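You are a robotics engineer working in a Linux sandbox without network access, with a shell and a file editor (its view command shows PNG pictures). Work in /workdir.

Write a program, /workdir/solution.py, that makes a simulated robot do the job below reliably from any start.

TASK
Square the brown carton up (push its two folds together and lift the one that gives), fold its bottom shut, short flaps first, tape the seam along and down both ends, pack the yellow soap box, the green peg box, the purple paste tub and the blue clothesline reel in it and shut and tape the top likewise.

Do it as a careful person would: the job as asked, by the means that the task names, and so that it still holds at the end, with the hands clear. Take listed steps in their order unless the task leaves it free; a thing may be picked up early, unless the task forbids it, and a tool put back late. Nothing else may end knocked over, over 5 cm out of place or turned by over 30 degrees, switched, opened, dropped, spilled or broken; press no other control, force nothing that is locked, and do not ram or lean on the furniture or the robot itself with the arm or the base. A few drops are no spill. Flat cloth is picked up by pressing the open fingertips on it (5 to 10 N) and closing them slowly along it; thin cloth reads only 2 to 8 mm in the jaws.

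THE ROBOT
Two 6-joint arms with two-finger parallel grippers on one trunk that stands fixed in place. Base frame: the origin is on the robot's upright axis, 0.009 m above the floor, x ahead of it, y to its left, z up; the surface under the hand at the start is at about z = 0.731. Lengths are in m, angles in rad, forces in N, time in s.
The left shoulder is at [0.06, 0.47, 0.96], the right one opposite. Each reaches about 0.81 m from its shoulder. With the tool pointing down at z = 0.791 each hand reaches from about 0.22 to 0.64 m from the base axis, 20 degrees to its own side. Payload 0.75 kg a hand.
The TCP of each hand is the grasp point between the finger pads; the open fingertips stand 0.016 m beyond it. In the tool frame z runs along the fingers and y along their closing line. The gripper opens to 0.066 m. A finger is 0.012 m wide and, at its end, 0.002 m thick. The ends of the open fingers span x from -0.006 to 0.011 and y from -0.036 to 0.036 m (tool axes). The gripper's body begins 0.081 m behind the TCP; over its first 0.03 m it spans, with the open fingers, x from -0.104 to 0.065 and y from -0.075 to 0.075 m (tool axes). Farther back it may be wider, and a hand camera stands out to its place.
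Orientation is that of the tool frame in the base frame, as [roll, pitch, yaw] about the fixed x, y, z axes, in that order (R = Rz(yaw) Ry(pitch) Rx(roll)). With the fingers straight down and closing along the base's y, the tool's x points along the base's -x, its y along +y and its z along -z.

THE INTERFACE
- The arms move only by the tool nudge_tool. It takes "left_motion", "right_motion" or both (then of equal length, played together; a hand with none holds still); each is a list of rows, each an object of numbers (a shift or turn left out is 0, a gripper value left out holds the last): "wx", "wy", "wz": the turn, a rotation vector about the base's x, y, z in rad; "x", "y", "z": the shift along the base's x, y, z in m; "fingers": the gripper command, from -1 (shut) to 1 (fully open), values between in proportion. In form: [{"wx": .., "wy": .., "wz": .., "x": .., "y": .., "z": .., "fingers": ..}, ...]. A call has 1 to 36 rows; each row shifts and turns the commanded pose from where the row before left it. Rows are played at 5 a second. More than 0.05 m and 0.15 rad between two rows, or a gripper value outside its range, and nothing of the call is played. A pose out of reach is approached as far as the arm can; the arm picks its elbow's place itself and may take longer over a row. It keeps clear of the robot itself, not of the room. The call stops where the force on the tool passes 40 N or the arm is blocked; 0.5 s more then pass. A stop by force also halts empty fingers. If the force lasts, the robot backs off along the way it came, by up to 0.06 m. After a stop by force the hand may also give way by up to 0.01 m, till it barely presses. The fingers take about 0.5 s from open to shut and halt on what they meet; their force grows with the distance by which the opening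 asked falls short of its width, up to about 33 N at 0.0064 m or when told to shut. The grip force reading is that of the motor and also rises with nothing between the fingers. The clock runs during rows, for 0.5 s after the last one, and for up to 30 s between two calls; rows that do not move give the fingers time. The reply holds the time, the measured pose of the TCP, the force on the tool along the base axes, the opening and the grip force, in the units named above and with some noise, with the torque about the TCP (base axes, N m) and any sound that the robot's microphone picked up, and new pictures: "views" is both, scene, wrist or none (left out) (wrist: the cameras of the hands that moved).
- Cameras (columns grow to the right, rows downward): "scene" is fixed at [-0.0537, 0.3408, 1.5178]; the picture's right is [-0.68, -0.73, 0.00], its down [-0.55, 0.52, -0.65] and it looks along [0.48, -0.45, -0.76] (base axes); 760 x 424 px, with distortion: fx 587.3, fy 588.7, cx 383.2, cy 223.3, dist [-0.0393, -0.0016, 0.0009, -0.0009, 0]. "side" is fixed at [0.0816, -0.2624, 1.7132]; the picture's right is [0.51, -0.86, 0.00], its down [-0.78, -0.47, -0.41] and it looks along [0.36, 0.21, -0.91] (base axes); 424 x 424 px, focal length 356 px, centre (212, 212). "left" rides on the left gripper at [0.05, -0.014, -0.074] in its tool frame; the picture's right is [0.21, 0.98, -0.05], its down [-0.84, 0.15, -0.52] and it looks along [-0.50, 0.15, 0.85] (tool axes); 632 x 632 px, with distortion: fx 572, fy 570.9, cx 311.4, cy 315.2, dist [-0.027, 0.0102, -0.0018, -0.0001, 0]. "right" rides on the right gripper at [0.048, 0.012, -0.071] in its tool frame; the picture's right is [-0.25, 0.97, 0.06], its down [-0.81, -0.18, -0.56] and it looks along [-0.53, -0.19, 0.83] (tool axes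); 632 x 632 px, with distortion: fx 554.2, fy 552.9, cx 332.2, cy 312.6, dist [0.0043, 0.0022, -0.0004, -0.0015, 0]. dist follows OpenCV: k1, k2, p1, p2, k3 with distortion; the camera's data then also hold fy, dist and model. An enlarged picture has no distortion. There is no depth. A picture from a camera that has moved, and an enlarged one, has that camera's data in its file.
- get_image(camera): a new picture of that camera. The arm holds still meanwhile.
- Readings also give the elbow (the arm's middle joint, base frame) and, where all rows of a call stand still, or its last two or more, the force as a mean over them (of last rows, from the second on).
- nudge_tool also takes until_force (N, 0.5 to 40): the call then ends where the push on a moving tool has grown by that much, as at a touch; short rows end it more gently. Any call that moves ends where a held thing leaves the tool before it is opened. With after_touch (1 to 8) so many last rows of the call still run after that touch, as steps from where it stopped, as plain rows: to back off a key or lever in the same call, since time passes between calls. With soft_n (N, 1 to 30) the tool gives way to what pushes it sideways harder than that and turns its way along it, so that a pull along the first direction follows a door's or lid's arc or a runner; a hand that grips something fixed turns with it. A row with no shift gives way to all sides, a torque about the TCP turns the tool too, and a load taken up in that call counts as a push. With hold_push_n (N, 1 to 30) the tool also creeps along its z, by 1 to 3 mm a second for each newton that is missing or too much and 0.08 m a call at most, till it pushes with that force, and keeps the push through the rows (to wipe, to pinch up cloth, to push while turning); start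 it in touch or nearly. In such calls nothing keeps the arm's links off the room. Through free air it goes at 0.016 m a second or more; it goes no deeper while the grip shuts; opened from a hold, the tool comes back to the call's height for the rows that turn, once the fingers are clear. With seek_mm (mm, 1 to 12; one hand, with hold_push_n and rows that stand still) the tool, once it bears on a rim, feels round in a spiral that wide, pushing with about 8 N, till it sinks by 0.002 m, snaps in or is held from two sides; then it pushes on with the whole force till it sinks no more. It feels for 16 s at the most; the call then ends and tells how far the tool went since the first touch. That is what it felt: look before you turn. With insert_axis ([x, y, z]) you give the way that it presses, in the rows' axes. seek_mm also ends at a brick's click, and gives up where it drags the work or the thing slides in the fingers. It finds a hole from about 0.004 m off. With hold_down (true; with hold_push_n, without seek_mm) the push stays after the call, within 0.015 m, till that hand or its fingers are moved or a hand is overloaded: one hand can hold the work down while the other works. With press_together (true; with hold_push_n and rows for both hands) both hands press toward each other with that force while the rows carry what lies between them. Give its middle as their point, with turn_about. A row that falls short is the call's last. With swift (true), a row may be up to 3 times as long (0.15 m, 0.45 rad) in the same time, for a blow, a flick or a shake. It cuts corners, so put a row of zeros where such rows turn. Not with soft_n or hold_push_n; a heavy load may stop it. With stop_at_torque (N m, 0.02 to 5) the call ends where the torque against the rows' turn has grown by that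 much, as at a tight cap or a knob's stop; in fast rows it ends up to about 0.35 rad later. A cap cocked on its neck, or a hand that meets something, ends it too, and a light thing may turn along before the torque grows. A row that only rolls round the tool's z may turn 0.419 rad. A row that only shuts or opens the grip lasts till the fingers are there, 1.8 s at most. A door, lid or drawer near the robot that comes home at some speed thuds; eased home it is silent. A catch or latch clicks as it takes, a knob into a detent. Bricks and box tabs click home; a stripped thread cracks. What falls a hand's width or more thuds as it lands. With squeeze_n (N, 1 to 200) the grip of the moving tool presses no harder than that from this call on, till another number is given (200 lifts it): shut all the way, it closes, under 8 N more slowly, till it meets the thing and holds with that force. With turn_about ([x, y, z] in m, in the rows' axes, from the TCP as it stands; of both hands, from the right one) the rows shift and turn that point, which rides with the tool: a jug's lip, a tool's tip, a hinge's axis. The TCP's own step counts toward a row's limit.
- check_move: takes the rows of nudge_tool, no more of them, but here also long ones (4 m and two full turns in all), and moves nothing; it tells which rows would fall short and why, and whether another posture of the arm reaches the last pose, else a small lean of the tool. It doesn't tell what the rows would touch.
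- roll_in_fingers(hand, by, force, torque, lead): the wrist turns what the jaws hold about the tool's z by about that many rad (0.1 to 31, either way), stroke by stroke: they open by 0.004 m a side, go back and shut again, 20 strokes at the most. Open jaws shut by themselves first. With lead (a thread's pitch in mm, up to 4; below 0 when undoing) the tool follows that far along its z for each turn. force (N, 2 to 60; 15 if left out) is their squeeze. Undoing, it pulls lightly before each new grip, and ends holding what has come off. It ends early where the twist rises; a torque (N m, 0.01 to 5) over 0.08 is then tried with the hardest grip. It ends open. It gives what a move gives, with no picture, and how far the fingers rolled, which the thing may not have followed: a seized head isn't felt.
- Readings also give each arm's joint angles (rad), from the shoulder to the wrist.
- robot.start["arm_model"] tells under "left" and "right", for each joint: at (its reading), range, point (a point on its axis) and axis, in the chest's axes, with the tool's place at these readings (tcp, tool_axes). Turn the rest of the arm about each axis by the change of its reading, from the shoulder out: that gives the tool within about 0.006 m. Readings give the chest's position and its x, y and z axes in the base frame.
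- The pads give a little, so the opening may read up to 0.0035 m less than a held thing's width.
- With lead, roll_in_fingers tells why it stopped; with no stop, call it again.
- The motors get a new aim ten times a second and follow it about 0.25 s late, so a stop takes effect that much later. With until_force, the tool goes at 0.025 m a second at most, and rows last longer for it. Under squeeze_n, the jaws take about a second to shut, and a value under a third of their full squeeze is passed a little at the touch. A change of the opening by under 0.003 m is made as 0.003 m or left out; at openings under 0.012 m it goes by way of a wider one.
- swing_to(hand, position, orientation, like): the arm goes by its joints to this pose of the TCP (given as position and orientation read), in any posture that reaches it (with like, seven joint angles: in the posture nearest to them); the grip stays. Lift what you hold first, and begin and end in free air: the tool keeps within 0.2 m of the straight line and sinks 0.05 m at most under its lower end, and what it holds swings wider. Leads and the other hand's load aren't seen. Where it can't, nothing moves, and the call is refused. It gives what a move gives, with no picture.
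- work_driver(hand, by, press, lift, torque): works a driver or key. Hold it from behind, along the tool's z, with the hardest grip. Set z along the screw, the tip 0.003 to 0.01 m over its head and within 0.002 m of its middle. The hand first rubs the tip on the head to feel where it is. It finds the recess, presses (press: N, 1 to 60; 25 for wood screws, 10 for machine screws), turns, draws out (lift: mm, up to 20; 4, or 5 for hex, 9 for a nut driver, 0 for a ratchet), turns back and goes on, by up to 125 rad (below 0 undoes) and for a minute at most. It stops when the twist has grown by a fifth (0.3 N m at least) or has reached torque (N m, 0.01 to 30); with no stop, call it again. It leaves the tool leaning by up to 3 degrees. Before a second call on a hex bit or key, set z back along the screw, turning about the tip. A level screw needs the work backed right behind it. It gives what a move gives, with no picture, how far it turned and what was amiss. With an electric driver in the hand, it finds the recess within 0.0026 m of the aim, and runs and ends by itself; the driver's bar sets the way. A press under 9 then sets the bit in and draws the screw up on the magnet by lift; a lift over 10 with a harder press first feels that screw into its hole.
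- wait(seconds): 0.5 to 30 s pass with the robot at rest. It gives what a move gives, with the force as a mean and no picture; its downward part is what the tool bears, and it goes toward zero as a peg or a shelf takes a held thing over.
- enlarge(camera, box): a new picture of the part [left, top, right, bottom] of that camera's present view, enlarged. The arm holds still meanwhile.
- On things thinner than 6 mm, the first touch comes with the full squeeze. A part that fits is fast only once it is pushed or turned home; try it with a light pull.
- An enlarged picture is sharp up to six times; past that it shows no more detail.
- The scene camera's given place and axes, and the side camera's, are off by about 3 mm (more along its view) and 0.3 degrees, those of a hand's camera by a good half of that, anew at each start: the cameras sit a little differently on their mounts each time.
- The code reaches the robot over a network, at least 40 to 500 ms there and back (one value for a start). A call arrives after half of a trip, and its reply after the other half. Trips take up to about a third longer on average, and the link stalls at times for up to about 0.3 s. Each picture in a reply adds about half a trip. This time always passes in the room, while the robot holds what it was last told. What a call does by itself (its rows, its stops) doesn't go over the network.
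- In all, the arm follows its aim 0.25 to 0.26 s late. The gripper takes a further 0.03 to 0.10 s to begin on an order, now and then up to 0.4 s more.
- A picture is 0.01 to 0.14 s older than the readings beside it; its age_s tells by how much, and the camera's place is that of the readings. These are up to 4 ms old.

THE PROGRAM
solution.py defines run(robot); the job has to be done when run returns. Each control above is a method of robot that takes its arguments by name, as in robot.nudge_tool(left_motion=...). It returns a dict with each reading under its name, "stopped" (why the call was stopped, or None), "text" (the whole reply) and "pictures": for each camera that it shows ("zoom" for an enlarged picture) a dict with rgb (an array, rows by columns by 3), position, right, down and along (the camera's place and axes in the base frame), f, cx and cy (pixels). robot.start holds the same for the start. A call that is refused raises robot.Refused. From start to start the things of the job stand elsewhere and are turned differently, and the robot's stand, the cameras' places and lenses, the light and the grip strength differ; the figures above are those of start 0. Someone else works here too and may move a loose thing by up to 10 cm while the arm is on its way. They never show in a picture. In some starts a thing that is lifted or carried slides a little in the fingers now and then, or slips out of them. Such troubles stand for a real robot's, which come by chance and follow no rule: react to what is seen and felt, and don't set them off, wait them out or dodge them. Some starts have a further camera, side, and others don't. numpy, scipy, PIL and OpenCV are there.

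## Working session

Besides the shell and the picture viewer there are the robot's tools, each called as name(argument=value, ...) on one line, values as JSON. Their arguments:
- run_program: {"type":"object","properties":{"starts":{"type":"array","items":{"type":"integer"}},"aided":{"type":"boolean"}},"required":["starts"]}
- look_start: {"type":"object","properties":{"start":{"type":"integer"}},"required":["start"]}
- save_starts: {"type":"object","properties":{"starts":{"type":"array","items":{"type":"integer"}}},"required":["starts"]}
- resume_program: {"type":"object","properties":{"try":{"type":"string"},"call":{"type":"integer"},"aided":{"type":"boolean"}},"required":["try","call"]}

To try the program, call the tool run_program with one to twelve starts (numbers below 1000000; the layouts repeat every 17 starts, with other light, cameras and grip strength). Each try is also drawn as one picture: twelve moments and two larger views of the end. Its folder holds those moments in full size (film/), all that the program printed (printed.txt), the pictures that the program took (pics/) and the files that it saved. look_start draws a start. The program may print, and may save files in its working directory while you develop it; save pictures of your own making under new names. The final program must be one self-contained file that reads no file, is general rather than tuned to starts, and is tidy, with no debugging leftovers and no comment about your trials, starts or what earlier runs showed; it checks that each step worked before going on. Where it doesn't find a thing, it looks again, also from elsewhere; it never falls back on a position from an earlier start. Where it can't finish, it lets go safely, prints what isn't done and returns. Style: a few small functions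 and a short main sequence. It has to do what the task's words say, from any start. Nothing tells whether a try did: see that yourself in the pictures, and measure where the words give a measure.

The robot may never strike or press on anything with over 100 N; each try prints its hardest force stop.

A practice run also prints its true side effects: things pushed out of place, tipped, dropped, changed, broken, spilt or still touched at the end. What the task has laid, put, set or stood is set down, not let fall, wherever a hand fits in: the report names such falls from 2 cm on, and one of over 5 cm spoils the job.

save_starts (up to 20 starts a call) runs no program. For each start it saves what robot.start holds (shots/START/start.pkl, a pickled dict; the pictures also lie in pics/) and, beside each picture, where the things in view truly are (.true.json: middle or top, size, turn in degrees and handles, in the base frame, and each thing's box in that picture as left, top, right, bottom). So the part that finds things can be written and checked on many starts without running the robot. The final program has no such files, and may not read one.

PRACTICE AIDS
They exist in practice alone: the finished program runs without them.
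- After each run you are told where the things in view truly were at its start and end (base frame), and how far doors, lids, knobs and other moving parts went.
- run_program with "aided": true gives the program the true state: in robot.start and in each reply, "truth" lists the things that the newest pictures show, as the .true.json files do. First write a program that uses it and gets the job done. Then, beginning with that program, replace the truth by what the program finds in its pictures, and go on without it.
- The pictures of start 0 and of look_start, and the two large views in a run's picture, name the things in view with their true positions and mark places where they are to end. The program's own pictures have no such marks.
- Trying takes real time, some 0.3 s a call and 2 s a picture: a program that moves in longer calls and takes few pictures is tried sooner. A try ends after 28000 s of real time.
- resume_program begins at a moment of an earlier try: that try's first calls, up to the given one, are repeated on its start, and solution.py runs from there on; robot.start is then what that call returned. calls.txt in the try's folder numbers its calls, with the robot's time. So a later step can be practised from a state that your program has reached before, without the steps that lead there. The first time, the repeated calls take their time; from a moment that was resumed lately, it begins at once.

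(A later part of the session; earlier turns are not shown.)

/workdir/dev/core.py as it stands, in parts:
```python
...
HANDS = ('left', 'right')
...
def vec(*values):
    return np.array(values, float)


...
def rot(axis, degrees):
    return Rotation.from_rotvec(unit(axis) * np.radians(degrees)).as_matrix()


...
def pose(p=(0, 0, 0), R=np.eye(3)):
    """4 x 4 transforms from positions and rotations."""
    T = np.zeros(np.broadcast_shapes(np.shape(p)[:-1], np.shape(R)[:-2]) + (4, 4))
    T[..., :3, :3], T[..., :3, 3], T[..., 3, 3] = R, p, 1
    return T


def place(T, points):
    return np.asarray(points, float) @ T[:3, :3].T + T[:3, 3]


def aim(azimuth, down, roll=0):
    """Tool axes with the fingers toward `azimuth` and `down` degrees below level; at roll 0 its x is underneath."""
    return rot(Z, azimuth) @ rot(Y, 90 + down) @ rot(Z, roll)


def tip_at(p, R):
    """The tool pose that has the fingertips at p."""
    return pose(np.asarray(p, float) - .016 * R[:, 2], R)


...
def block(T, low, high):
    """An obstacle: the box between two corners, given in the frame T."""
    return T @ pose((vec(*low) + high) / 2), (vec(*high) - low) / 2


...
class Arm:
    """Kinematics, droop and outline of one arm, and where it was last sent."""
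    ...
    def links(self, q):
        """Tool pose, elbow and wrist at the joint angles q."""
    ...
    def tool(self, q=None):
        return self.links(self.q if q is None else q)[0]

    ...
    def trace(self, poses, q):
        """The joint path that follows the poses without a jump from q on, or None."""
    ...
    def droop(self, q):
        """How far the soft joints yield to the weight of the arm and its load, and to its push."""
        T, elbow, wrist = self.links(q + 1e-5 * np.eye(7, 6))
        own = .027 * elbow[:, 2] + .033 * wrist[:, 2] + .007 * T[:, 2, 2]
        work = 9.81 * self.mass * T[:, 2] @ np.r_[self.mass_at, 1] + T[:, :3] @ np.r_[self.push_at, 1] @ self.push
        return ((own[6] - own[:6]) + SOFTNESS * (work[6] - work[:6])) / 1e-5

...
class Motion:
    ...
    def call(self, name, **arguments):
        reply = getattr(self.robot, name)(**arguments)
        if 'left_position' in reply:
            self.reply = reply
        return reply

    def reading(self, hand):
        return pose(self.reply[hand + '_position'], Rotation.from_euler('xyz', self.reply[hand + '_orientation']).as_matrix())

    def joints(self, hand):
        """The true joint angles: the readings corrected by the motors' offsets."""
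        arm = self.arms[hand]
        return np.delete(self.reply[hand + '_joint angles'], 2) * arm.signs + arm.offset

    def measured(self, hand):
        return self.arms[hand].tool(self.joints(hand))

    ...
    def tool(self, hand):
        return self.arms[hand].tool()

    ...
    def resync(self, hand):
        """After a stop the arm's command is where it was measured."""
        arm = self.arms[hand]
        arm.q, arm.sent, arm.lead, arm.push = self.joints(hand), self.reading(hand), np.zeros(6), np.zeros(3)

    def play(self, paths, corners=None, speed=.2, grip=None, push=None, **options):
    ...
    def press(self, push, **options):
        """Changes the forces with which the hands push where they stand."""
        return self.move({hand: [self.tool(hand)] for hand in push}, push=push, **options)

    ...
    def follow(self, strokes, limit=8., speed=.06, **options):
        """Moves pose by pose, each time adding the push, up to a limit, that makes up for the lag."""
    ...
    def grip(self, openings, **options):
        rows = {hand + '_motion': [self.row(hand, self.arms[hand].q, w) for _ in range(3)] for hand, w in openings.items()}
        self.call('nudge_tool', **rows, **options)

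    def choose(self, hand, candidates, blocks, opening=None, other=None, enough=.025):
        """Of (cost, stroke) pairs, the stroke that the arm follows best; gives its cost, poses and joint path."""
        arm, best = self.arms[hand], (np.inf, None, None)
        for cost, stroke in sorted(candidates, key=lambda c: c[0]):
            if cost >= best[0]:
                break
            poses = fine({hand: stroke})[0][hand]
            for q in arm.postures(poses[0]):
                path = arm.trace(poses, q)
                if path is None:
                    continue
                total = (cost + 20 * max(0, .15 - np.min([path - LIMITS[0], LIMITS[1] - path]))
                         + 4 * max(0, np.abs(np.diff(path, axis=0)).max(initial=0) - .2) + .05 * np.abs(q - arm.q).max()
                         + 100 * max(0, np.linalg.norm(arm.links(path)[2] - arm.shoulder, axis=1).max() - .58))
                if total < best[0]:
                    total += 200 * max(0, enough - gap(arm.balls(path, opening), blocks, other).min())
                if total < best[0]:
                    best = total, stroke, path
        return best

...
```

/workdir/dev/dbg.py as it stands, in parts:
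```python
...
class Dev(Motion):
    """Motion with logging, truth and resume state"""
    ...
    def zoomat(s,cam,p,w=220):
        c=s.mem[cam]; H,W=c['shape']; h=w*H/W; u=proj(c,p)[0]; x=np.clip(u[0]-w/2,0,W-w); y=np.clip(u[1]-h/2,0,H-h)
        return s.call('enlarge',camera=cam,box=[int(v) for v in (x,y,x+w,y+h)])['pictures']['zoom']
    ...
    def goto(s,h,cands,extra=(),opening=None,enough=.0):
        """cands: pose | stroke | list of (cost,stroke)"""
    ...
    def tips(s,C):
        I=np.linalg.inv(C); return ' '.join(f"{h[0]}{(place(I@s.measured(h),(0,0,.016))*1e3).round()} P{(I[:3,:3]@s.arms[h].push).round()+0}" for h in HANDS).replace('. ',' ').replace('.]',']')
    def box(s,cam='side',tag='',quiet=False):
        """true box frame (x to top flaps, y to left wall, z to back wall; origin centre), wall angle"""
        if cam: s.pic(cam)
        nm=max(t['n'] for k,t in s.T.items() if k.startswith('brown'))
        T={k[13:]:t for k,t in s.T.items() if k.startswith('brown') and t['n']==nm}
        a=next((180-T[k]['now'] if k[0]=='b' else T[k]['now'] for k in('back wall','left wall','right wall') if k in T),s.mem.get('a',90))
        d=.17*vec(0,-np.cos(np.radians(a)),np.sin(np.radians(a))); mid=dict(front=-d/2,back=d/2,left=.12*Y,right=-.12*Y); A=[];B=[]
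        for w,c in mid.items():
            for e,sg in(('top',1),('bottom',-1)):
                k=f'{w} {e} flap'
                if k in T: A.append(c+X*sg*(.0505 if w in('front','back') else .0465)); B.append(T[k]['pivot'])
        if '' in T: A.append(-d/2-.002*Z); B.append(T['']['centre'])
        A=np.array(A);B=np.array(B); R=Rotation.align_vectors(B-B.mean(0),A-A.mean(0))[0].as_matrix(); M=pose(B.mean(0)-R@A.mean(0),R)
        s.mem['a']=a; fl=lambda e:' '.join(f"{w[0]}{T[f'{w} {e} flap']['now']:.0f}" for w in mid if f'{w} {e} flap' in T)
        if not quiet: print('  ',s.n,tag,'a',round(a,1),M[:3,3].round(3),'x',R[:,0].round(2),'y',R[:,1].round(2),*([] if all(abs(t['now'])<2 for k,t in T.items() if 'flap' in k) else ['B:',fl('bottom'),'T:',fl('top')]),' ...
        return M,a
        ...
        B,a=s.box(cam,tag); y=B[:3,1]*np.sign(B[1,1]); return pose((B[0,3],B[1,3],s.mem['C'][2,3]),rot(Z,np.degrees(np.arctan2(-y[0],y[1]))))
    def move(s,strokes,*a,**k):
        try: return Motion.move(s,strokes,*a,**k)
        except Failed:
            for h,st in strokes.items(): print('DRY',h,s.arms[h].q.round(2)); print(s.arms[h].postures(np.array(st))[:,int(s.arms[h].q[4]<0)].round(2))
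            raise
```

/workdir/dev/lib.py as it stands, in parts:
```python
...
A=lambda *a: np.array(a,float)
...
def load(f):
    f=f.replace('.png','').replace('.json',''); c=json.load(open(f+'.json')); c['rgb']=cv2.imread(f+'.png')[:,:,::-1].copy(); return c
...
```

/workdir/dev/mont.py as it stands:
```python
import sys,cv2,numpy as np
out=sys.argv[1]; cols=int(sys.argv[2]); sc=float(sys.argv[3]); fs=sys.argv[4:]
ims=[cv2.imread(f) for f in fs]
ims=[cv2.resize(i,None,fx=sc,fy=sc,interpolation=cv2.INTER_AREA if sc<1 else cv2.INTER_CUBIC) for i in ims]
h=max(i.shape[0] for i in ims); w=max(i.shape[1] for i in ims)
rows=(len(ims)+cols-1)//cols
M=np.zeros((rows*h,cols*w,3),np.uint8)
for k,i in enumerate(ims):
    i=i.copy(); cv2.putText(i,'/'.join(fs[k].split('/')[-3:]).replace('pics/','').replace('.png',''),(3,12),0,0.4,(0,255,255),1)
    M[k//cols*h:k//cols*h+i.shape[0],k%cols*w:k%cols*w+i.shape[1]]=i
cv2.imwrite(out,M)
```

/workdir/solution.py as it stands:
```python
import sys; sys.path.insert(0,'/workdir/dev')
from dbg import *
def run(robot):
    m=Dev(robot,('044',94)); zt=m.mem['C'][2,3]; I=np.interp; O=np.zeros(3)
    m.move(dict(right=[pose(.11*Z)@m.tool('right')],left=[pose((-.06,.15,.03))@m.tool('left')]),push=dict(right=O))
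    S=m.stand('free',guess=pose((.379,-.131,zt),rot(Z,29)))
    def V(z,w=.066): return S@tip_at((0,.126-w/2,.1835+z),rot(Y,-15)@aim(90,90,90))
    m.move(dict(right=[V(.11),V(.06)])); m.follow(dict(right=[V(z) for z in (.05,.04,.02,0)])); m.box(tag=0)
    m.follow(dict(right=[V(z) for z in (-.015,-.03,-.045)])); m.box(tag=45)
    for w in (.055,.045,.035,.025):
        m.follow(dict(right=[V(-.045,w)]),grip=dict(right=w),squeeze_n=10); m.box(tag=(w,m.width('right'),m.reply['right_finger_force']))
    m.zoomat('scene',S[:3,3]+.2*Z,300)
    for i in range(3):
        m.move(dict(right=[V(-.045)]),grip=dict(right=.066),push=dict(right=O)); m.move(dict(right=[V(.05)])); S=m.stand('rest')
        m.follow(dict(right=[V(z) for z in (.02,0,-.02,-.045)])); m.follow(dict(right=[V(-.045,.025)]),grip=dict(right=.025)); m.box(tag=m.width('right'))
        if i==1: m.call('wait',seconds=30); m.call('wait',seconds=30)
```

resume_program(try="044_start5", call=94, aided=true)

```text
start 5: the program ran to its end; ended at 329 s after 50 calls; force stops 0; side effects: parcel left is still touched; parcel left bottom is still touched; picture: runs/045_start5/film.png
truly, at the start (base frame, m): brown carton middle [0.429, -0.085, 0.744], turned -92.0 degrees; yellow soap box middle [0.455, 0.213, 0.772], turned 85.0 degrees; brown carton inside top [0.385, -0.084, 0.831], turned -92.0 degrees; green peg box middle [0.558, 0.206, 0.774], turned -37.0 degrees; purple paste tub middle [0.629, 0.265, 0.774], turned 51.0 degrees; blue clothesline reel middle [0.656, 0.163, 0.774], turned 21.0 degrees; goods board middle [0.553, 0.207, 0.749], turned -85.0 degrees; brown carton left bottom flap middle [0.341, -0.047, 0.751], turned to 0.0 degrees (shut 90.0, open 0.0);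 brown carton front bottom flap middle [0.336, -0.082, 0.744], turned to 0.0 degrees (shut 90.0, open 0.0); brown carton back bottom flap middle [0.329, -0.252, 0.754], turned to 0.0 degrees (shut 90.0, open 0.0); brown carton left wall middle [0.431, -0.05, 0.751], turned to 2.0 degrees (shut 90.0, open 0.0); brown carton right bottom flap middle [0.332, -0.287, 0.747], turned to -0.0 degrees (shut 90.0, open 0.0); brown carton back wall middle [0.423, -0.255, 0.754], turned to 178.0 degrees (shut 90.0, open 0.0); brown carton left top flap middle [0.52, -0.054, 0.751], turned to 0.0 degrees (shut 90.0, open 0.0); brown carton front top flap middle [0.523, -0.089, 0.744], turned to 0.0 degrees (shut 90.0, open 0.0); brown carton back top flap middle [0.517, -0.259, 0.754], turned to 0.0 degrees (shut 90.0, open 0.0)
truly, at the end (base frame, m): brown carton middle [0.269, -0.153, 0.879], turned -63.0 degrees; yellow soap box middle [0.455, 0.213, 0.772], turned 85.0 degrees; brown carton inside top [0.346, -0.113, 0.923], turned -63.0 degrees; green peg box middle [0.558, 0.206, 0.774], turned -37.0 degrees; purple paste tub middle [0.629, 0.265, 0.774], turned 51.0 degrees; blue clothesline reel middle [0.656, 0.163, 0.774], turned 21.0 degrees; brown carton left bottom flap middle [0.304, -0.032, 0.894], turned to 137.6 degrees (shut 90.0, open 0.0); brown carton left wall middle [0.291, -0.006, 0.879], turned to 88.8 degrees (shut 90.0, open 0.0); brown carton left top flap middle [0.291, -0.006, 0.789], turned to -0.0 degrees (shut 90.0, open 0.0); brown carton back wall middle [0.425, -0.076, 0.879], turned to 91.2 degrees (shut 90.0, open 0.0); brown carton front bottom flap middle [0.268, -0.153, 0.973], turned to -1.5 degrees (shut 90.0, open 0.0); brown carton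 back bottom flap middle [0.425, -0.077, 0.973], turned to 0.1 degrees (shut 90.0, open 0.0); brown carton front top flap middle [0.27, -0.153, 0.785], turned to 0.9 degrees (shut 90.0, open 0.0); brown carton back top flap middle [0.424, -0.077, 0.785], turned to 1.2 degrees (shut 90.0, open 0.0); brown carton right bottom flap middle [0.387, -0.191, 0.95], turned to 55.6 degrees (shut 90.0, open 0.0); brown carton right wall middle [0.403, -0.223, 0.879], turned to 88.8 degrees (shut 90.0, open 0.0)
truly, parts that move: brown carton left bottom flap turns from 90 (shut) to 0 (open) degrees: 0 at the start, 0 to 155.7 on the way, 137.6 at the end; brown carton front bottom flap turns from 90 (shut) to 0 (open) degrees: 0 at the start, -8.3 to 0 on the way, -1.5 at the end; brown carton back bottom flap turns from 90 (shut) to 0 (open) degrees: 0 at the start, 0 to 1.1 on the way, 0.1 at the end; brown carton left wall turns from 90 (shut) to 0 (open) degrees: 2 at the start, 2 to 92.2 on the way, 88.8 at the end; brown carton right bottom flap turns from 90 (shut) to 0 (open) degrees: -0 at the start, -0 to 97.1 on the way, 55.6 at the end; brown carton back wall turns from 90 (shut) to 0 (open) degrees: 178 at the start, 87.8 to 178 on the way, 91.2 at the end; brown carton left top flap turns from 90 (shut) to 0 (open) degrees: 0 at the start, 0 to 0 on the way, -0 at the end; brown carton front top flap turns from 90 (shut) to 0 (open) degrees: 0 at the start, -7.3 to 3.4 on the way, 0.9 at the end
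   96 free a 87.7 [ 0.378 -0.131  0.879] x [-0. -0. -1.] y [-0.47  0.88 -0.  ] B: f0 b0 l56 r56 T: f1 b1 r0 | l[ 16 292 126] P[0 0 0] r[  6 -12 152] P[0 0 0]
   102 0 a 88.3 [ 0.376 -0.13   0.879] x [ 0.  0. -1.] y [-0.47  0.88  0.  ] B: f-3 b0 l94 r56 T: f1 b1 l-0 | l[ 17 291 126] P[0 0 0] r[ 2 91 49] P[ 0  1 -2]
   106 45 a 88.2 [ 0.371 -0.132  0.879] x [ 0.  0. -1.] y [-0.48  0.88  0.  ] B: f-2 b0 l129 r56 T: f3 b1 l-0 | l[ 24 290 126] P[0 0 0] r[ 6 90  1] P[-1  0 -3]
   108 (0.055, 0.0552, 1.7) a 87.4 [ 0.373 -0.134  0.879] x [-0.  0. -1.] y [-0.49  0.87  0.  ] B: f-2 b0 l135 r56 T: f2 b1 l-0 | l[ 26 293 126] P[0 0 0] r[ 5 96 -2] P[ 0  0 -3]
   110 (0.045, 0.0445, 2.4) a 87.3 [ 0.372 -0.131  0.879] x [ 0.  0. -1.] y [-0.48  0.88  0.  ] B: f-2 b0 l141 r56 T: f1 b1 l-0 | l[ 22 290 126] P[0 0 0] r[  5 101  -0] P[ 1  1 -2]
   [111] TXT stopped in row 1 (right hand): the held thing left the tool; the commanded pose is now the measured one ['stopped in row 1 (right hand): the held thing left the tool; the commanded pose is now the measured one']
   112 (0.035, 0.0347, 2.8) a 87.3 [ 0.373 -0.131  0.879] x [-0.  0. -1.] y [-0.48  0.88  0.  ] B: f-2 b0 l148 r56 T: f1 b1 l-0 | l[ 23 290 126] P[0 0 0] r[  5 107   0] P[0 0 0]
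   114 (0.025, 0.0252, 3.2) a 87.3 [ 0.375 -0.128  0.883] x [-0.02  0.04 -1.  ] y [-0.47  0.88  0.04] B: f-2 b0 l156 r56 T: f1 b1 l-0 | l[ 18 288 122] P[0 0 0] r[  5 111   5] P[0 0 0]
   118 rest a 87.6 [ 0.373 -0.129  0.879] x [ 0.  0. -1.] y [-0.5   0.87  0.  ] B: f-1 b0 l108 r56 T: f1 b1 l-0 | l[ 27 288 126] P[0 0 0] r[  9  92 107] P[0 0 0]
   124 0.056 a 87.3 [ 0.363 -0.117  0.879] x [-0.  0. -1.] y [-0.52  0.85  0.  ] B: f-2 b0 l136 r56 T: f0 b1 l-0 | l[ 39 271 126] P[0 0 0] r[ 5 96 -1] P[ 1  0 -8]
   127 rest a 87.7 [ 0.37  -0.126  0.879] x [-0.  0. -1.] y [-0.52  0.85  0.  ] B: f-2 b0 l104 r56 T: f0 b1 l-0 | l[ 36 283 126] P[0 0 0] r[  7  91 107] P[0 0 0]
   133 0.0585 a 89.0 [ 0.355 -0.096  0.9  ] x [ 0.11 -0.18 -0.98] y [-0.51  0.84 -0.21] B: f-7 b0 l110 r56 T: f-4 b5 l-0 | l[ 33 250 105] P[0 0 0] r[ 5 99 20] P[ 0 -1 -8]
   138 rest a 90.4 [ 0.357 -0.125  0.879] x [ 0.  0. -1.] y [-0.45  0.89  0.  ] B: f-1 b0 l90 r56 T: f-1 b1 l-0 | l[ 25 278 126] P[0 0 0] r[  9  88 107] P[0 0 0]
   144 0.0538 a 88.8 [ 0.347 -0.114  0.879] x [ 0.  0. -1.] y [-0.46  0.89  0.  ] B: f-2 b0 l136 r56 T: f1 b1 l-0 | l[ 32 263 126] P[0 0 0] r[ 5 98  0] P[ 0  0 -7]
```

```bash
cd /workdir
python3 - <<'E'
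import sys,pickle; sys.path.insert(0,'dev')
from dbg import *
for n in list(range(109,135)):
    d=pickle.load(open(f'runs/045_start5/st/{n}.pkl','rb')); r=d['reply']; a=d['arms']['right']
    print(n,r['t'],np.array(r['right_position']),a['sent'][:3,3],r['right_ft_force'],r['right_grip_width'],r['right_finger_force'])
E
ls runs/045*/pics | grep png | tr '\n' ' '
```

```text
109 232.6 [ 0.3256 -0.0468  0.8913] [ 0.3256 -0.0395  0.9019] [-2.5, -5.3, 0.0] 0.0445 2.4
110 232.6 [ 0.3256 -0.0468  0.8913] [ 0.3256 -0.0395  0.9019] [-2.5, -5.3, 0.0] 0.0445 2.4
111 234.9 [ 0.3242 -0.0428  0.8917] [ 0.3242 -0.0428  0.8917] [-0.4, 1.8, -0.3] 0.0347 2.8
112 234.9 [ 0.3242 -0.0428  0.8917] [ 0.3242 -0.0428  0.8917] [-0.4, 1.8, -0.3] 0.0347 2.8
113 236.7 [ 0.324  -0.0349  0.9007] [ 0.3229 -0.0311  0.9075] [-0.4, -3.4, -2.1] 0.0252 3.2
114 236.7 [ 0.324  -0.0349  0.9007] [ 0.3229 -0.0311  0.9075] [-0.4, -3.4, -2.1] 0.0252 3.2
115 236.7 [ 0.324  -0.0349  0.9007] [ 0.3229 -0.0311  0.9075] [-0.4, -3.4, -2.1] 0.0252 3.2
116 238.8 [ 0.3329 -0.0507  0.9058] [ 0.3346 -0.0547  0.9083] [3.0, 5.3, 0.2] 0.0661 0.1
117 240.3 [ 0.3331 -0.0521  0.998 ] [ 0.3352 -0.0546  1.0089] [-0.3, -1.0, -3.1] 0.0661 0.1
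118 240.3 [ 0.3331 -0.0521  0.998 ] [ 0.3352 -0.0546  1.0089] [-0.3, -1.0, -3.1] 0.0661 0.1
119 242.0 [ 0.3262 -0.0555  0.9687] [ 0.3228 -0.0561  0.9637] [1.2, 1.4, 2.4] 0.0661 0.0
120 243.1 [ 0.3242 -0.0557  0.9404] [ 0.3208 -0.0567  0.931 ] [0.7, 0.8, 5.9] 0.0658 0.0
121 244.3 [ 0.3229 -0.0551  0.9189] [ 0.3205 -0.0567  0.9101] [1.0, 0.8, 2.7] 0.0661 0.0
122 245.6 [ 0.3232 -0.0549  0.8936] [ 0.3207 -0.0577  0.8843] [1.3, 1.3, 4.4] 0.0661 0.1
123 246.9 [ 0.3147 -0.0403  0.8908] [ 0.3129 -0.036   0.8893] [-2.2, -5.7, 0.5] 0.056 0.9
124 246.9 [ 0.3147 -0.0403  0.8908] [ 0.3129 -0.036   0.8893] [-2.2, -5.7, 0.5] 0.056 0.9
125 248.8 [ 0.3245 -0.0499  0.9027] [ 0.3274 -0.0538  0.9081] [2.8, 7.0, -0.9] 0.0661 0.6
126 250.3 [ 0.3264 -0.0517  0.9982] [ 0.3281 -0.0536  1.0087] [-0.8, -0.2, -2.3] 0.0658 0.1
127 250.3 [ 0.3264 -0.0517  0.9982] [ 0.3281 -0.0536  1.0087] [-0.8, -0.2, -2.3] 0.0658 0.1
128 252.0 [ 0.322  -0.0544  0.9688] [ 0.3181 -0.0549  0.9614] [0.1, 0.8, 2.1] 0.0658 0.0
129 253.2 [ 0.32   -0.0548  0.9403] [ 0.3159 -0.0555  0.9311] [0.9, 0.7, 5.4] 0.0655 0.1
130 254.3 [ 0.3182 -0.0441  0.9382] [ 0.3148 -0.0555  0.9096] [-0.1, 2.4, 19.4] 0.0658 0.0
131 255.6 [ 0.3197 -0.0342  0.9349] [ 0.3168 -0.059   0.8828] [-0.3, 6.1, 33.0] 0.0661 0.6
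132 256.8 [ 0.3054 -0.0173  0.9324] [ 0.3085 -0.0379  0.8876] [-5.5, -1.6, 24.0] 0.0585 3.1
133 256.8 [ 0.3054 -0.0173  0.9324] [ 0.3085 -0.0379  0.8876] [-5.5, -1.6, 24.0] 0.0585 3.1
134 287.8 [ 0.2984 -0.0096  0.9347] [ 0.3085 -0.0379  0.8876] [-4.1, 2.4, 27.8] 0.0269 5.3
119_side.png 122_side.png 128_side.png 132_side.png 135_side.png 137_side.png 139_side.png 141_side.png 142_zoom.png 145_side.png 152_side.png 155_side.png 162_side.png 169_side.png 175_side.png 
```

```bash
cd /workdir && python3 - <<'E'
import sys,pickle,glob; sys.path.insert(0,'dev')
from dbg import *
def show(run,ns,h):
  for n in ns:
    d=pickle.load(open(glob.glob(f'runs/{run}*/st/{n}.pkl')[0],'rb')); r=d['reply']; A=Arm(h); A.__dict__.update(d['arms'][h])
    q=np.delete(r[h+'_joint angles'],2)*A.signs; qs=A.trace(A.sent[None],q)[0]; p=A.push; A.push=np.zeros(3)
    print(n,'sent-meas',((A.sent[:3,3]-r[h+'_position'])*1e3).round(1),'droop',((A.tool(q-A.droop(q))[:3,3]-A.tool(q)[:3,3])*1e3).round(1),'dq',((qs+A.droop(q)-A.lead-q)*1e3).round(0),p.round(0))
show('045',[95,97,98,107,109,111,113,116,117,126,138],'right')
E
grep -n "sync" runs/02[3-7]*/solution.py runs/03[0-1]*/solution.py | cut -c1-220
```

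```text
95 sent-meas [ 1.8 -1.  20.1] droop [ 0.3  0.2 12.3] dq [-9.  0. -4. -0.  5.  2.] [0. 0. 0.]
97 sent-meas [-1.3  2.9  4.7] droop [ 1.   1.4 14.1] dq [ 2.  5. -2.  1.  1. -4.] [0. 0. 0.]
98 sent-meas [-2.5  2.9  4.4] droop [ 1.2  1.7 14.1] dq [ 4.  3.  3. -0. -3. -1.] [ 0.  1. -1.]
107 sent-meas [-1.2  7.   7.9] droop [ 2.5  4.1 13.9] dq [ 4.  6. -2.  3. -2. -2.] [-0.  0. -3.]
109 sent-meas [-0.   7.3 10.6] droop [ 2.4  4.1 14.2] dq [ 2.  5. -2.  1.  1. -3.] [ 0.  1. -2.]
111 sent-meas [0. 0. 0.] droop [ 2.4  4.2 14.3] dq [-1. 20. 12. -0. -0.  1.] [0. 0. 0.]
113 sent-meas [-1.1  3.8  6.8] droop [ 2.2  4.  14.7] dq [ 1.  7. 13.  2. -3.  0.] [0. 0. 0.]
116 sent-meas [ 1.7 -4.   2.5] droop [ 2.3  3.9 14.3] dq [-2. 16. 15. -0.  0. -0.] [0. 0. 0.]
117 sent-meas [ 2.1 -2.5 10.9] droop [ 1.1  1.5 14.4] dq [ 0. 10. 16. -5.  4.  8.] [0. 0. 0.]
126 sent-meas [ 1.7 -1.9 10.5] droop [ 1.1  1.6 14.3] dq [-1.  9. 19.  2.  1.  2.] [0. 0. 0.]
138 sent-meas [ 0.4 -2.3 10.4] droop [ 1.1  1.6 14.2] dq [ 3.  3. 27. -1. -5.  6.] [0. 0. 0.]
```

```bash
cd /workdir && python3 - <<'E'
s=open('dev/core.py').read()
s=s.replace('''        """After a stop the arm's command is where it was measured."""
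        arm = self.arms[hand]
        arm.q, arm.sent, arm.lead, arm.push = self.joints(hand), self.reading(hand), np.zeros(6), np.zeros(3)
''','''        """After a stop the arm's command is what holds it where it was measured."""
        arm = self.arms[hand]
        arm.q, arm.lead, arm.push = self.joints(hand), np.zeros(6), np.zeros(3)
        arm.sent = arm.tool(arm.q - arm.offset - arm.droop(arm.q))
''')
s=s.replace('''                         + 100 * max(0, np.linalg.norm(arm.links(path)[2]''','''                         + 20 * max(0, .3 - np.abs(path[:, 4]).min())
                         + 100 * max(0, np.linalg.norm(arm.links(path)[2]''')
open('dev/core.py','w').write(s)
s=open('dev/dbg.py').read()
s=s.replace('''    def move(s,strokes,*a,**k):''','''    def rim(s,tag='',guess=None,cam='side'):
        """frame at the centre of the upper opening (long hinge level)"""
        if s.dry:
            if guess is not None: s.guess=guess
            if hasattr(s,'guess'): return s.guess
        B,a=s.box(cam,tag); y=B[:3,1]*np.sign(B[1,1]); return pose(B[:3,3]+.0505*Z,rot(Z,np.degrees(np.arctan2(-y[0],y[1]))))
    def move(s,strokes,*a,**k):''')
s=s.replace("s.tips(pose(M[:3,3],rot(Z,np.degrees(np.arctan2(-R[0,1],R[1,1])))))","s.tips(pose(M[:3,3]+.0505*Z,rot(Z,yaw)))")
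s=s.replace("""M[:3,3].round(3),'x',R[:,0].round(2),'y',R[:,1].round(2),""","""(M[:3,3]*1e3).round().astype(int),f'yaw{yaw:.0f} tilt{np.degrees(np.arccos(abs(R[2,0]))):.0f}',""")
s=s.replace("""        s.mem['a']=a; fl=""","""        yaw=np.degrees(np.arctan(-R[0,1]/R[1,1])); s.mem['a']=a; fl=""")
open('dev/dbg.py','w').write(s)
E
cat > dev/steps.py <<'E'
from dbg import *
I=np.interp; O=np.zeros(3); P=itertools.product
def outline(K,up=.088): return [block(K,(-.089,-.124,-.19),(.089,.124,up))]
def short_flap(K,s,a):
    """frame of the short flap at end s: z along the flap, y outward"""
    return K@pose(R=rot(Z,90-90*s))@pose((0,.12,-.004),rot(X,a))
def long_flap(K,s,a): return K@pose(R=rot(Z,-90*s))@pose((0,.085,0),rot(X,a))
def fold_short(m,K):
    st={}
    for h in HANDS:
        s=m.arms[h].side
        def stroke(turn,roll,steep):
            out=[]
            for a,off in [(0,.035),(0,.003)]+[(a,.003) for a in (0,8,16,24,32,40,50,60,70,80,90,98)]+[(75,.003),(50,.005),(40,.03)]:
                R=K[:3,:3]@aim(-90*s+turn,min(steep,28+.7*a),roll)
                out.append(tip_at(place(short_flap(K,s,a),(0,off,.064))+R[:,1]*np.sign(R[2,1])*.02,R))
            return out
        st[h]=m.goto(h,[(abs(t)/20+(50-p)/10,stroke(t,r,p)) for t,r,p in P((0,-15,15,-30,30),(90,-90),(50,40,30))],outline(K),.04)
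    m.move({h:st[h][1:2] for h in HANDS},.05); m.follow({h:st[h][2:8] for h in HANDS}); m.box(tag=40); m.follow({h:st[h][8:-3] for h in HANDS}); m.box(tag=98)
    m.call('wait',seconds=20)
    m.move({h:st[h][-3:-1] for h in HANDS},.05,push=dict(left=O,right=O)); m.move({h:st[h][-1:] for h in HANDS},.05)
    m.move({h:[pose(K[:3,:3]@vec(0,.08*m.arms[h].side,.04))@m.tool(h)] for h in HANDS})
def crease(m,K,s):
    E=K@pose(R=rot(Z,90-90*s))@pose((0,.122,-.004))
    def stroke(lean,tilt,roll):
        R=rot(Y,lean)@rot(X,tilt)@aim(90,90,roll)
        return [E@tip_at((0,y,z),R) for y,z in [(0,.1),(-.008,.05),(-.013,.03),(-.019,.012),(-.019,-.002),(-.019,-.014),(-.018,-.014),(-.018,-.025),(-.018,-.035),(-.018,-.045),(-.018,-.052),(-.018,-.052),(-.022,-.03),(-.022,.1)]]
    st=m.goto('right',[(abs(l)/10+abs(t-5)/5,stroke(l,t,r)) for l,t,r in P((0,-10,10,-20,20),(5,15),(90,-90))],outline(K),.066)
    m.move(dict(right=st[1:2])); m.follow(dict(right=st[2:6])); m.box(tag='flat')
    m.grip(dict(right=.036)); m.box(tag='shut'); m.follow(dict(right=st[6:-2])); m.box(tag='deep')
    for i in (0,1): m.call('wait',seconds=30)
    m.grip(dict(right=.066)); m.move(dict(right=st[-2:-1]),push=dict(right=O)); m.move(dict(right=st[-1:]))
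def fold_long(m,K):
    A=(0,8,16,24,32,40,50,60,70)
    def pinch(down,roll):
        T=pose(R=rot(Z,90))@tip_at((0,.097,.062),aim(-90,down,roll))
        return [long_flap(K,1,0)@T@pose(-.05*Z)]+[long_flap(K,1,a)@T for a in A]
    def push(turn,down,roll):
        R=K[:3,:3]@aim(turn,down,roll)
        return [tip_at(place(long_flap(K,-1,a),(.02,off,.058)),R) for a,off in [(0,.035)]+[(a,.004) for a in A+(80,90,92)]]
    L=m.goto('left',[(abs(d-10)/10,pinch(d,r)) for d,r in P((0,10,20),(0,180))],outline(K),.05)
    R=m.goto('right',[(abs(t)/20+abs(d-45)/10,push(t,d,r)) for t,d,r in P((0,20,40),(35,45,55),(0,))],outline(K),0)
    m.follow(dict(left=L[1:2]*2,right=R[:2])); m.grip(dict(left=0)); m.box(tag='pinch')
    m.press(dict(left=-3*Z-1.5*K[:3,0]))
    m.follow(dict(left=L[2:6],right=R[2:6])); m.box(tag=32); m.follow(dict(left=L[6:],right=R[6:])); m.box(tag=90)
    m.call('wait',seconds=15)
    m.grip(dict(left=.02)); m.move(dict(left=[pose(.07*K[:3,1]+.01*Z)@L[-1]]),push=dict(left=O)); K=m.rim('released')
    def hold(turn,down):
        R=K[:3,:3]@aim(-90+turn,down,0)
        return [tip_at(place(K,(x,.09,z)),R) for x,z in [(.04,.1),(.025,.06),(.012,.045),(.003,.03),(0,.015),(0,.003),(0,.003)]]
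    H=m.goto('left',[(abs(t)/20+abs(d-45)/10,hold(t,d)) for t,d in P((0,-15,15,-30),(25,35,45,55))],outline(K,.07),.066)
    m.follow(dict(left=H[1:])); m.press(dict(left=-10*Z)); m.box(tag='held')
    m.move(dict(right=[pose(K[:3,:3]@vec(-.03,-.03,.06))@R[-1]]),push=dict(right=O))
E
cat > solution.py <<'E'
import sys; sys.path.insert(0,'/workdir/dev')
from steps import *
def run(robot):
    m=Dev(robot,('042',67))
    K=m.rim('free',guess=pose((.391,-.149,.9295),rot(Z,30)))
    fold_short(m,K); m.move(dict(left=[pose((-.03,.12,0))@m.tool('left')]))
    for s in (-1,1): crease(m,m.rim('rest'),s)
    fold_long(m,m.rim('rest')); K=m.rim('end')
    m.zoomat('scene',K[:3,3],300)
E
dev/d 5 042 67
```

```text
   goto left cand [15] cost 0.91 [-1.23  0.17  1.87 -1.72 -0.4  -0.06] [-1.16  0.45  1.22 -2.82 -0.83  1.05]
   goto right cand [0] cost 0.06 [ 0.06  0.56  1.26  0.96  1.84 -0.45] [ 0.28  0.37  1.35  0.67  1.61 -0.29]
   goto right cand [1] cost 0.04 [ 0.54  0.31  1.22 -0.09  1.61  0.02] [ 0.59  0.31  1.22 -0.09  1.62  0.07]
   goto right cand [0] cost 0.02 [0.97 0.52 0.89 0.08 1.7  0.46] [0.93 0.47 0.96 0.08 1.67 0.42]
   goto left cand [2] cost 0.16 [-0.87  0.23  2.08  0.33 -0.58 -0.24] [-1.13  0.51  1.93 -0.33 -0.83  1.44]
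   goto right cand [1] cost 0.07 [ 1.17 -0.38  2.36 -0.79  0.64  1.17] [ 0.98 -0.01  2.21 -1.01  0.38  1.31]
   goto left cand [2] cost 0.08 [-1.01  0.36  1.34 -0.04  0.66  0.06] [-1.1   0.45  1.53  0.1   0.38 -0.12]
```

resume_program(try="042_start5", call=67, aided=true)

```text
start 5: the program ran to its end; ended at 488 s after 112 calls; force stops 0; side effects: parcel back bottom is still touched; parcel front bottom is still touched; picture: runs/046_start5/film.png
truly, at the start (base frame, m): brown carton middle [0.429, -0.085, 0.744], turned -92.0 degrees; yellow soap box middle [0.455, 0.213, 0.772], turned 85.0 degrees; brown carton inside top [0.385, -0.084, 0.831], turned -92.0 degrees; green peg box middle [0.558, 0.206, 0.774], turned -37.0 degrees; purple paste tub middle [0.629, 0.265, 0.774], turned 51.0 degrees; blue clothesline reel middle [0.656, 0.163, 0.774], turned 21.0 degrees; goods board middle [0.553, 0.207, 0.749], turned -85.0 degrees; brown carton left bottom flap middle [0.341, -0.047, 0.751], turned to 0.0 degrees (shut 90.0, open 0.0); brown carton front bottom flap middle [0.336, -0.082, 0.744], turned to 0.0 degrees (shut 90.0, open 0.0); brown carton back bottom flap middle [0.329, -0.252, 0.754], turned to 0.0 degrees (shut 90.0, open 0.0); brown carton left wall middle [0.431, -0.05, 0.751], turned to 2.0 degrees (shut 90.0, open 0.0); brown carton right bottom flap middle [0.332, -0.287, 0.747], turned to -0.0 degrees (shut 90.0, open 0.0); brown carton back wall middle [0.423, -0.255, 0.754], turned to 178.0 degrees (shut 90.0, open 0.0); brown carton left top flap middle [0.52, -0.054, 0.751], turned to 0.0 degrees (shut 90.0, open 0.0); brown carton front top flap middle [0.523, -0.089, 0.744], turned to 0.0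 degrees (shut 90.0, open 0.0); brown carton back top flap middle [0.517, -0.259, 0.754], turned to 0.0 degrees (shut 90.0, open 0.0)
truly, at the end (base frame, m): brown carton middle [0.333, -0.208, 0.878], turned -51.0 degrees; yellow soap box middle [0.455, 0.213, 0.772], turned 85.0 degrees; brown carton inside top [0.4, -0.153, 0.923], turned -51.0 degrees; green peg box middle [0.558, 0.206, 0.774], turned -37.0 degrees; purple paste tub middle [0.629, 0.265, 0.774], turned 51.0 degrees; blue clothesline reel middle [0.656, 0.163, 0.774], turned 21.0 degrees; brown carton left bottom flap middle [0.351, -0.091, 0.925], turned to 90.0 degrees (shut 90.0, open 0.0); brown carton left wall middle [0.323, -0.057, 0.878], turned to 90.5 degrees (shut 90.0, open 0.0); brown carton front bottom flap middle [0.367, -0.181, 0.929], turned to 90.3 degrees (shut 90.0, open 0.0); brown carton back bottom flap middle [0.433, -0.124, 0.929], turned to 90.3 degrees (shut 90.0, open 0.0); brown carton right bottom flap middle [0.449, -0.214, 0.925], turned to 90.0 degrees (shut 90.0, open 0.0); brown carton back wall middle [0.467, -0.097, 0.879], turned to 89.5 degrees (shut 90.0, open 0.0); brown carton left top flap middle [0.324, -0.057, 0.788], turned to -0.0 degrees (shut 90.0, open 0.0); brown carton right wall middle [0.477, -0.247, 0.878], turned to 90.5 degrees (shut 90.0, open 0.0); brown carton front top flap middle [0.339, -0.203, 0.785], turned to 9.0 degrees (shut 90.0, open 0.0); brown carton back top flap middle [0.467, -0.097, 0.785], turned to 0.9 degrees (shut 90.0, open 0.0)
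truly, parts that move: brown carton left bottom flap turns from 90 (shut) to 0 (open) degrees: 0 at the start, 0 to 136 on the way, 90 at the end; brown carton front bottom flap turns from 90 (shut) to 0 (open) degrees: 0 at the start, 0 to 90.3 on the way, 90.3 at the end; brown carton back bottom flap turns from 90 (shut) to 0 (open) degrees: 0 at the start, -0.1 to 90.3 on the way, 90.3 at the end; brown carton left wall turns from 90 (shut) to 0 (open) degrees: 2 at the start, 2 to 90.6 on the way, 90.5 at the end; brown carton right bottom flap turns from 90 (shut) to 0 (open) degrees: -0 at the start, -0 to 137 on the way, 90 at the end; brown carton back wall turns from 90 (shut) to 0 (open) degrees: 178 at the start, 89.4 to 178 on the way, 89.5 at the end; brown carton left top flap turns from 90 (shut) to 0 (open) degrees: 0 at the start, 0 to 0 on the way, -0 at the end; brown carton front top flap turns from 90 (shut) to 0 (open) degrees: 0 at the start, -1.1 to 10.7 on the way, 9 at the end
   68 free a 89.9 [ 391 -149  879] yaw30 tilt0 | l[158 386  92] P[0 0 0] r[99  6 99] P[0 0 0]
   80 40 a 89.7 [ 392 -152  879] yaw30 tilt0 B: f0 b1 l40 r41 T: f1 l-0 r0 | l[ 5 70 61] P[ 0 -3 -3] r[  1 -65  59] P[0 5 0]
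   87 98 a 89.5 [ 392 -151  879] yaw30 tilt0 B: f0 b1 l103 r97 T: f0 l-0 r0 | l[ 5 42  1] P[ 0 -1 -5] r[  2 -33   6] P[ 0  2 -2]
   93 rest a 89.9 [ 391 -151  879] yaw30 tilt0 B: f0 b1 l63 r58 T: f1 l-0 r0 | l[ 37 286 121] P[0 0 0] r[   2 -166  118] P[0 0 0]
   101 flat a 89.8 [ 391 -150  879] yaw30 tilt0 B: f0 b1 l63 r111 T: f1 b1 r0 | l[ 36 287 120] P[0 0 0] r[   1 -103  -16] P[ 0  0 -2]
   103 shut a 89.5 [ 390 -149  879] yaw30 tilt0 B: f0 b1 l62 r118 T: f1 b1 r0 | l[ 37 285 120] P[0 0 0] r[   1 -105  -18] P[ 0  0 -2]
   110 deep a 88.6 [ 396 -144  879] yaw30 tilt0 B: f0 b4 l62 r137 T: f-1 b6 r0 | l[ 29 284 120] P[0 0 0] r[   5 -106  -33] P[-2  0 -8]
   116 rest a 90.4 [ 391 -155  879] yaw30 tilt0 B: f0 b1 l62 r83 T: f1 b1 r0 | l[ 38 291 119] P[0 0 0] r[  3 -95  94] P[0 0 0]
   123 flat a 90.4 [ 391 -154  879] yaw30 tilt0 B: f0 b1 l109 r83 T: f1 b1 l-0 | l[ 38 290 119] P[0 0 0] r[  1 103 -15] P[ 0  0 -2]
   125 shut a 89.6 [ 392 -157  879] yaw29 tilt0 B: f0 b1 l116 r83 T: f1 b1 l-0 | l[ 37 293 119] P[0 0 0] r[  1 105 -16] P[ 0  0 -2]
   132 deep a 89.0 [ 397 -153  879] yaw29 tilt0 B: f0 b3 l136 r83 T: f-1 b5 l-0 | l[ 31 292 119] P[0 0 0] r[  6 106 -32] P[-2  0 -8]
   138 rest a 87.8 [ 389 -152  879] yaw29 tilt0 B: f0 b1 l83 r83 T: f1 b1 l-0 | l[ 37 288 119] P[0 0 0] r[ 0 95 96] P[0 0 0]
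   148 pinch a 87.9 [ 387 -154  879] yaw30 tilt0 B: f2 b-0 l83 r83 T: f1 b0 l-0 | l[89 96 63] P[ 0  1 -2] r[-85  21  58] P[ 0 -1  0]
   154 32 a 89.7 [ 405 -149  879] yaw35 tilt0 B: f16 b24 l83 r84 T: f1 b3 l-0 | l[64 98 57] P[-5  5 -3] r[-71  34  53] P[ 2 -1  0]
   162 90 a 90.4 [ 398 -154  878] yaw39 tilt0 B: f90 b70 l90 r90 T: f11 b-1 l-0 | l[31 98 24] P[-7  1 -3] r[-26  30   9] P[ 1 -1 -6]
   166 released a 90.6 [ 398 -154  878] yaw39 tilt0 B: f90 b40 l90 r90 T: f11 b-1 l-0 | l[ 44 166  35] P[0 0 0] r[-26  30   9] P[ 1 -1 -6]
   176 held a 90.5 [ 398 -154  878] yaw39 tilt0 B: f90 b90 l90 r90 T: f11 b-1 l-0 | l[-5 88 10] P[  0   0 -10] r[-26  30   8] P[ 1 -1 -6]
   178 end a 90.5 [ 400 -152  878] yaw39 tilt0 B: f90 b90 l90 r90 T: f9 b1 l-0 | l[-7 88 10] P[  0   0 -10] r[-63   1  62] P[0 0 0]
```

```bash
cd /workdir
cat runs/014*/solution.py | cut -c1-200 | head -30; grep -n "def gunR" -A8 dev/lib.py; ls runs/01[1-4]*/pics | grep zoom.png | head -20; ls -d runs/01[1-8]*
```

```text
import sys; sys.path.insert(0,'/workdir/dev')
from lib import *
def run(robot):
    b=Bot(robot); cams(b)
    def look():
        b.pic('side'); t=b.T['red tape gun']; print('    gun',t['n']==b.n,t['centre'],t['yaw'],'tilt',t['tilt'],t['handles']); return t
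    b.swing('left',A(.38,.4,1.0),aim(0,90)); b.swing('right',A(.33,-.4,.95),aim(0,90))
    rng=np.random.default_rng(0); D=[]
    for i in range(70):
        W={}
        for h,sg in (('left',1),('right',-1)):
            while 1:
                p=A(rng.uniform(.25,.48),sg*rng.uniform(.13,.6),rng.uniform(.9,1.1)); az=np.degrees(np.arctan2(p[1]-.47*sg,p[0]-.06))
                R=aim(az+rng.uniform(-30,30),rng.uniform(45,100),rng.uniform(-60,60)); q=ik(h,p,R)
                if q is not None and .4<q[4]<2.1 and abs(q[3])<1.5 and q[2]<2.5: break
            W[h]=jpath(h,ik(h,*b.cmd[h]),q,.15); D.append([h,ik(h,*b.cmd[h]),q])
        b.go(**W,quiet=True)
        for d in D[-2:]: d+=[np.delete(b.last[d[0]+'_joint angles'],2),b.meas(d[0]),b.F(d[0]),b.last[d[0]+'_torque']]
    pickle.dump(D,open('sag.pkl','wb'))
    b.go(left=(A(.38,.4,1.0),aim(0,90)),right=(A(.33,-.4,.95),aim(0,90)),quiet=True)
    for al,gx,dz in ((18,.07,-.003),(8,.07,-.003),(25,.068,-.003)):
        t=look(); G=rot(Z,t['yaw']); h=A(*t['handles'][0]); print('TEST',al,gx,dz)
        g=A(gx,0,0); g0=A(.04,0,0); Rg=rot(Y,-al)@aim(0,90)
        b.go(right=(h+G@g0+Z*.08,G@Rg,.3),quiet=True)
        b.go(right=[(h+G@g0+Z*dz,G@Rg),(None,None,-.05),(None,)],v=.006,quiet=True)
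        b.go(right=(h+G@g+Z*dz,G@Rg),v=.005); print(b.last['right_joint angles'])
        b.go(right=[(None,None,-1),(None,),(None,)]); t=look(); print('   rel',G.T@(b.meas('right')[0]-t['handles'][0]))
        b.go(right=[(h+G@g+Z*.12,G@Rg),(None,),(None,),(None,)],v=.02,views='wrist'); look()
        b.go(right=(h+G@g+Z*.003,G@Rg),v=.007,quiet=True)
        b.go(right=[(None,None,.3),(None,),(None,),(h+G@g0+Z*.1,),(A(.33,-.4,.95),aim(0,90))],quiet=True)
133:def gunR(az,el):
134-    t=rot(Z,az)@X; return framex(np.cross(Z,t),-t*np.cos(np.radians(el))-Z*np.sin(np.radians(el)))
135-def zoomat(b,cam,p,w=220):
136-    c=b.mem[cam]; H,W=c['shape']; h=w*H/W; u=proj(c,p)[0]; x=np.clip(u[0]-w/2,0,W-w); y=np.clip(u[1]-h/2,0,H-h); r=b.zoom(cam,[x,y,x+w,y+h]); b.carton(); return r
137-def cams(b):
138-    for k in('scene','side'):
139-        c=b.r.start['pictures'][k]; b.mem[k]={a:v for a,v in c.items() if a!='rgb'}; b.mem[k]['shape']=c['rgb'].shape[:2]
140-
141-def ikn(h,p,R,q0):
009_zoom.png
011_zoom.png
014_zoom.png
015_zoom.png
012_zoom.png
018_zoom.png
020_zoom.png
runs/011_start5
runs/012_start5
runs/013_start5
runs/014_start5
runs/015_start5
runs/016_start5
runs/017_start5
runs/018_start1
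runs/018_start3
runs/018_start5
```

```bash
cd /workdir && python3 dev/mont.py pics/a.png 2 1 runs/046*/pics/*zoom.png $(ls runs/012*/pics/*zoom.png | head -2) $(ls runs/018_start5/pics/*right.png | sed -n 3p)
```

```text
(no output)
```

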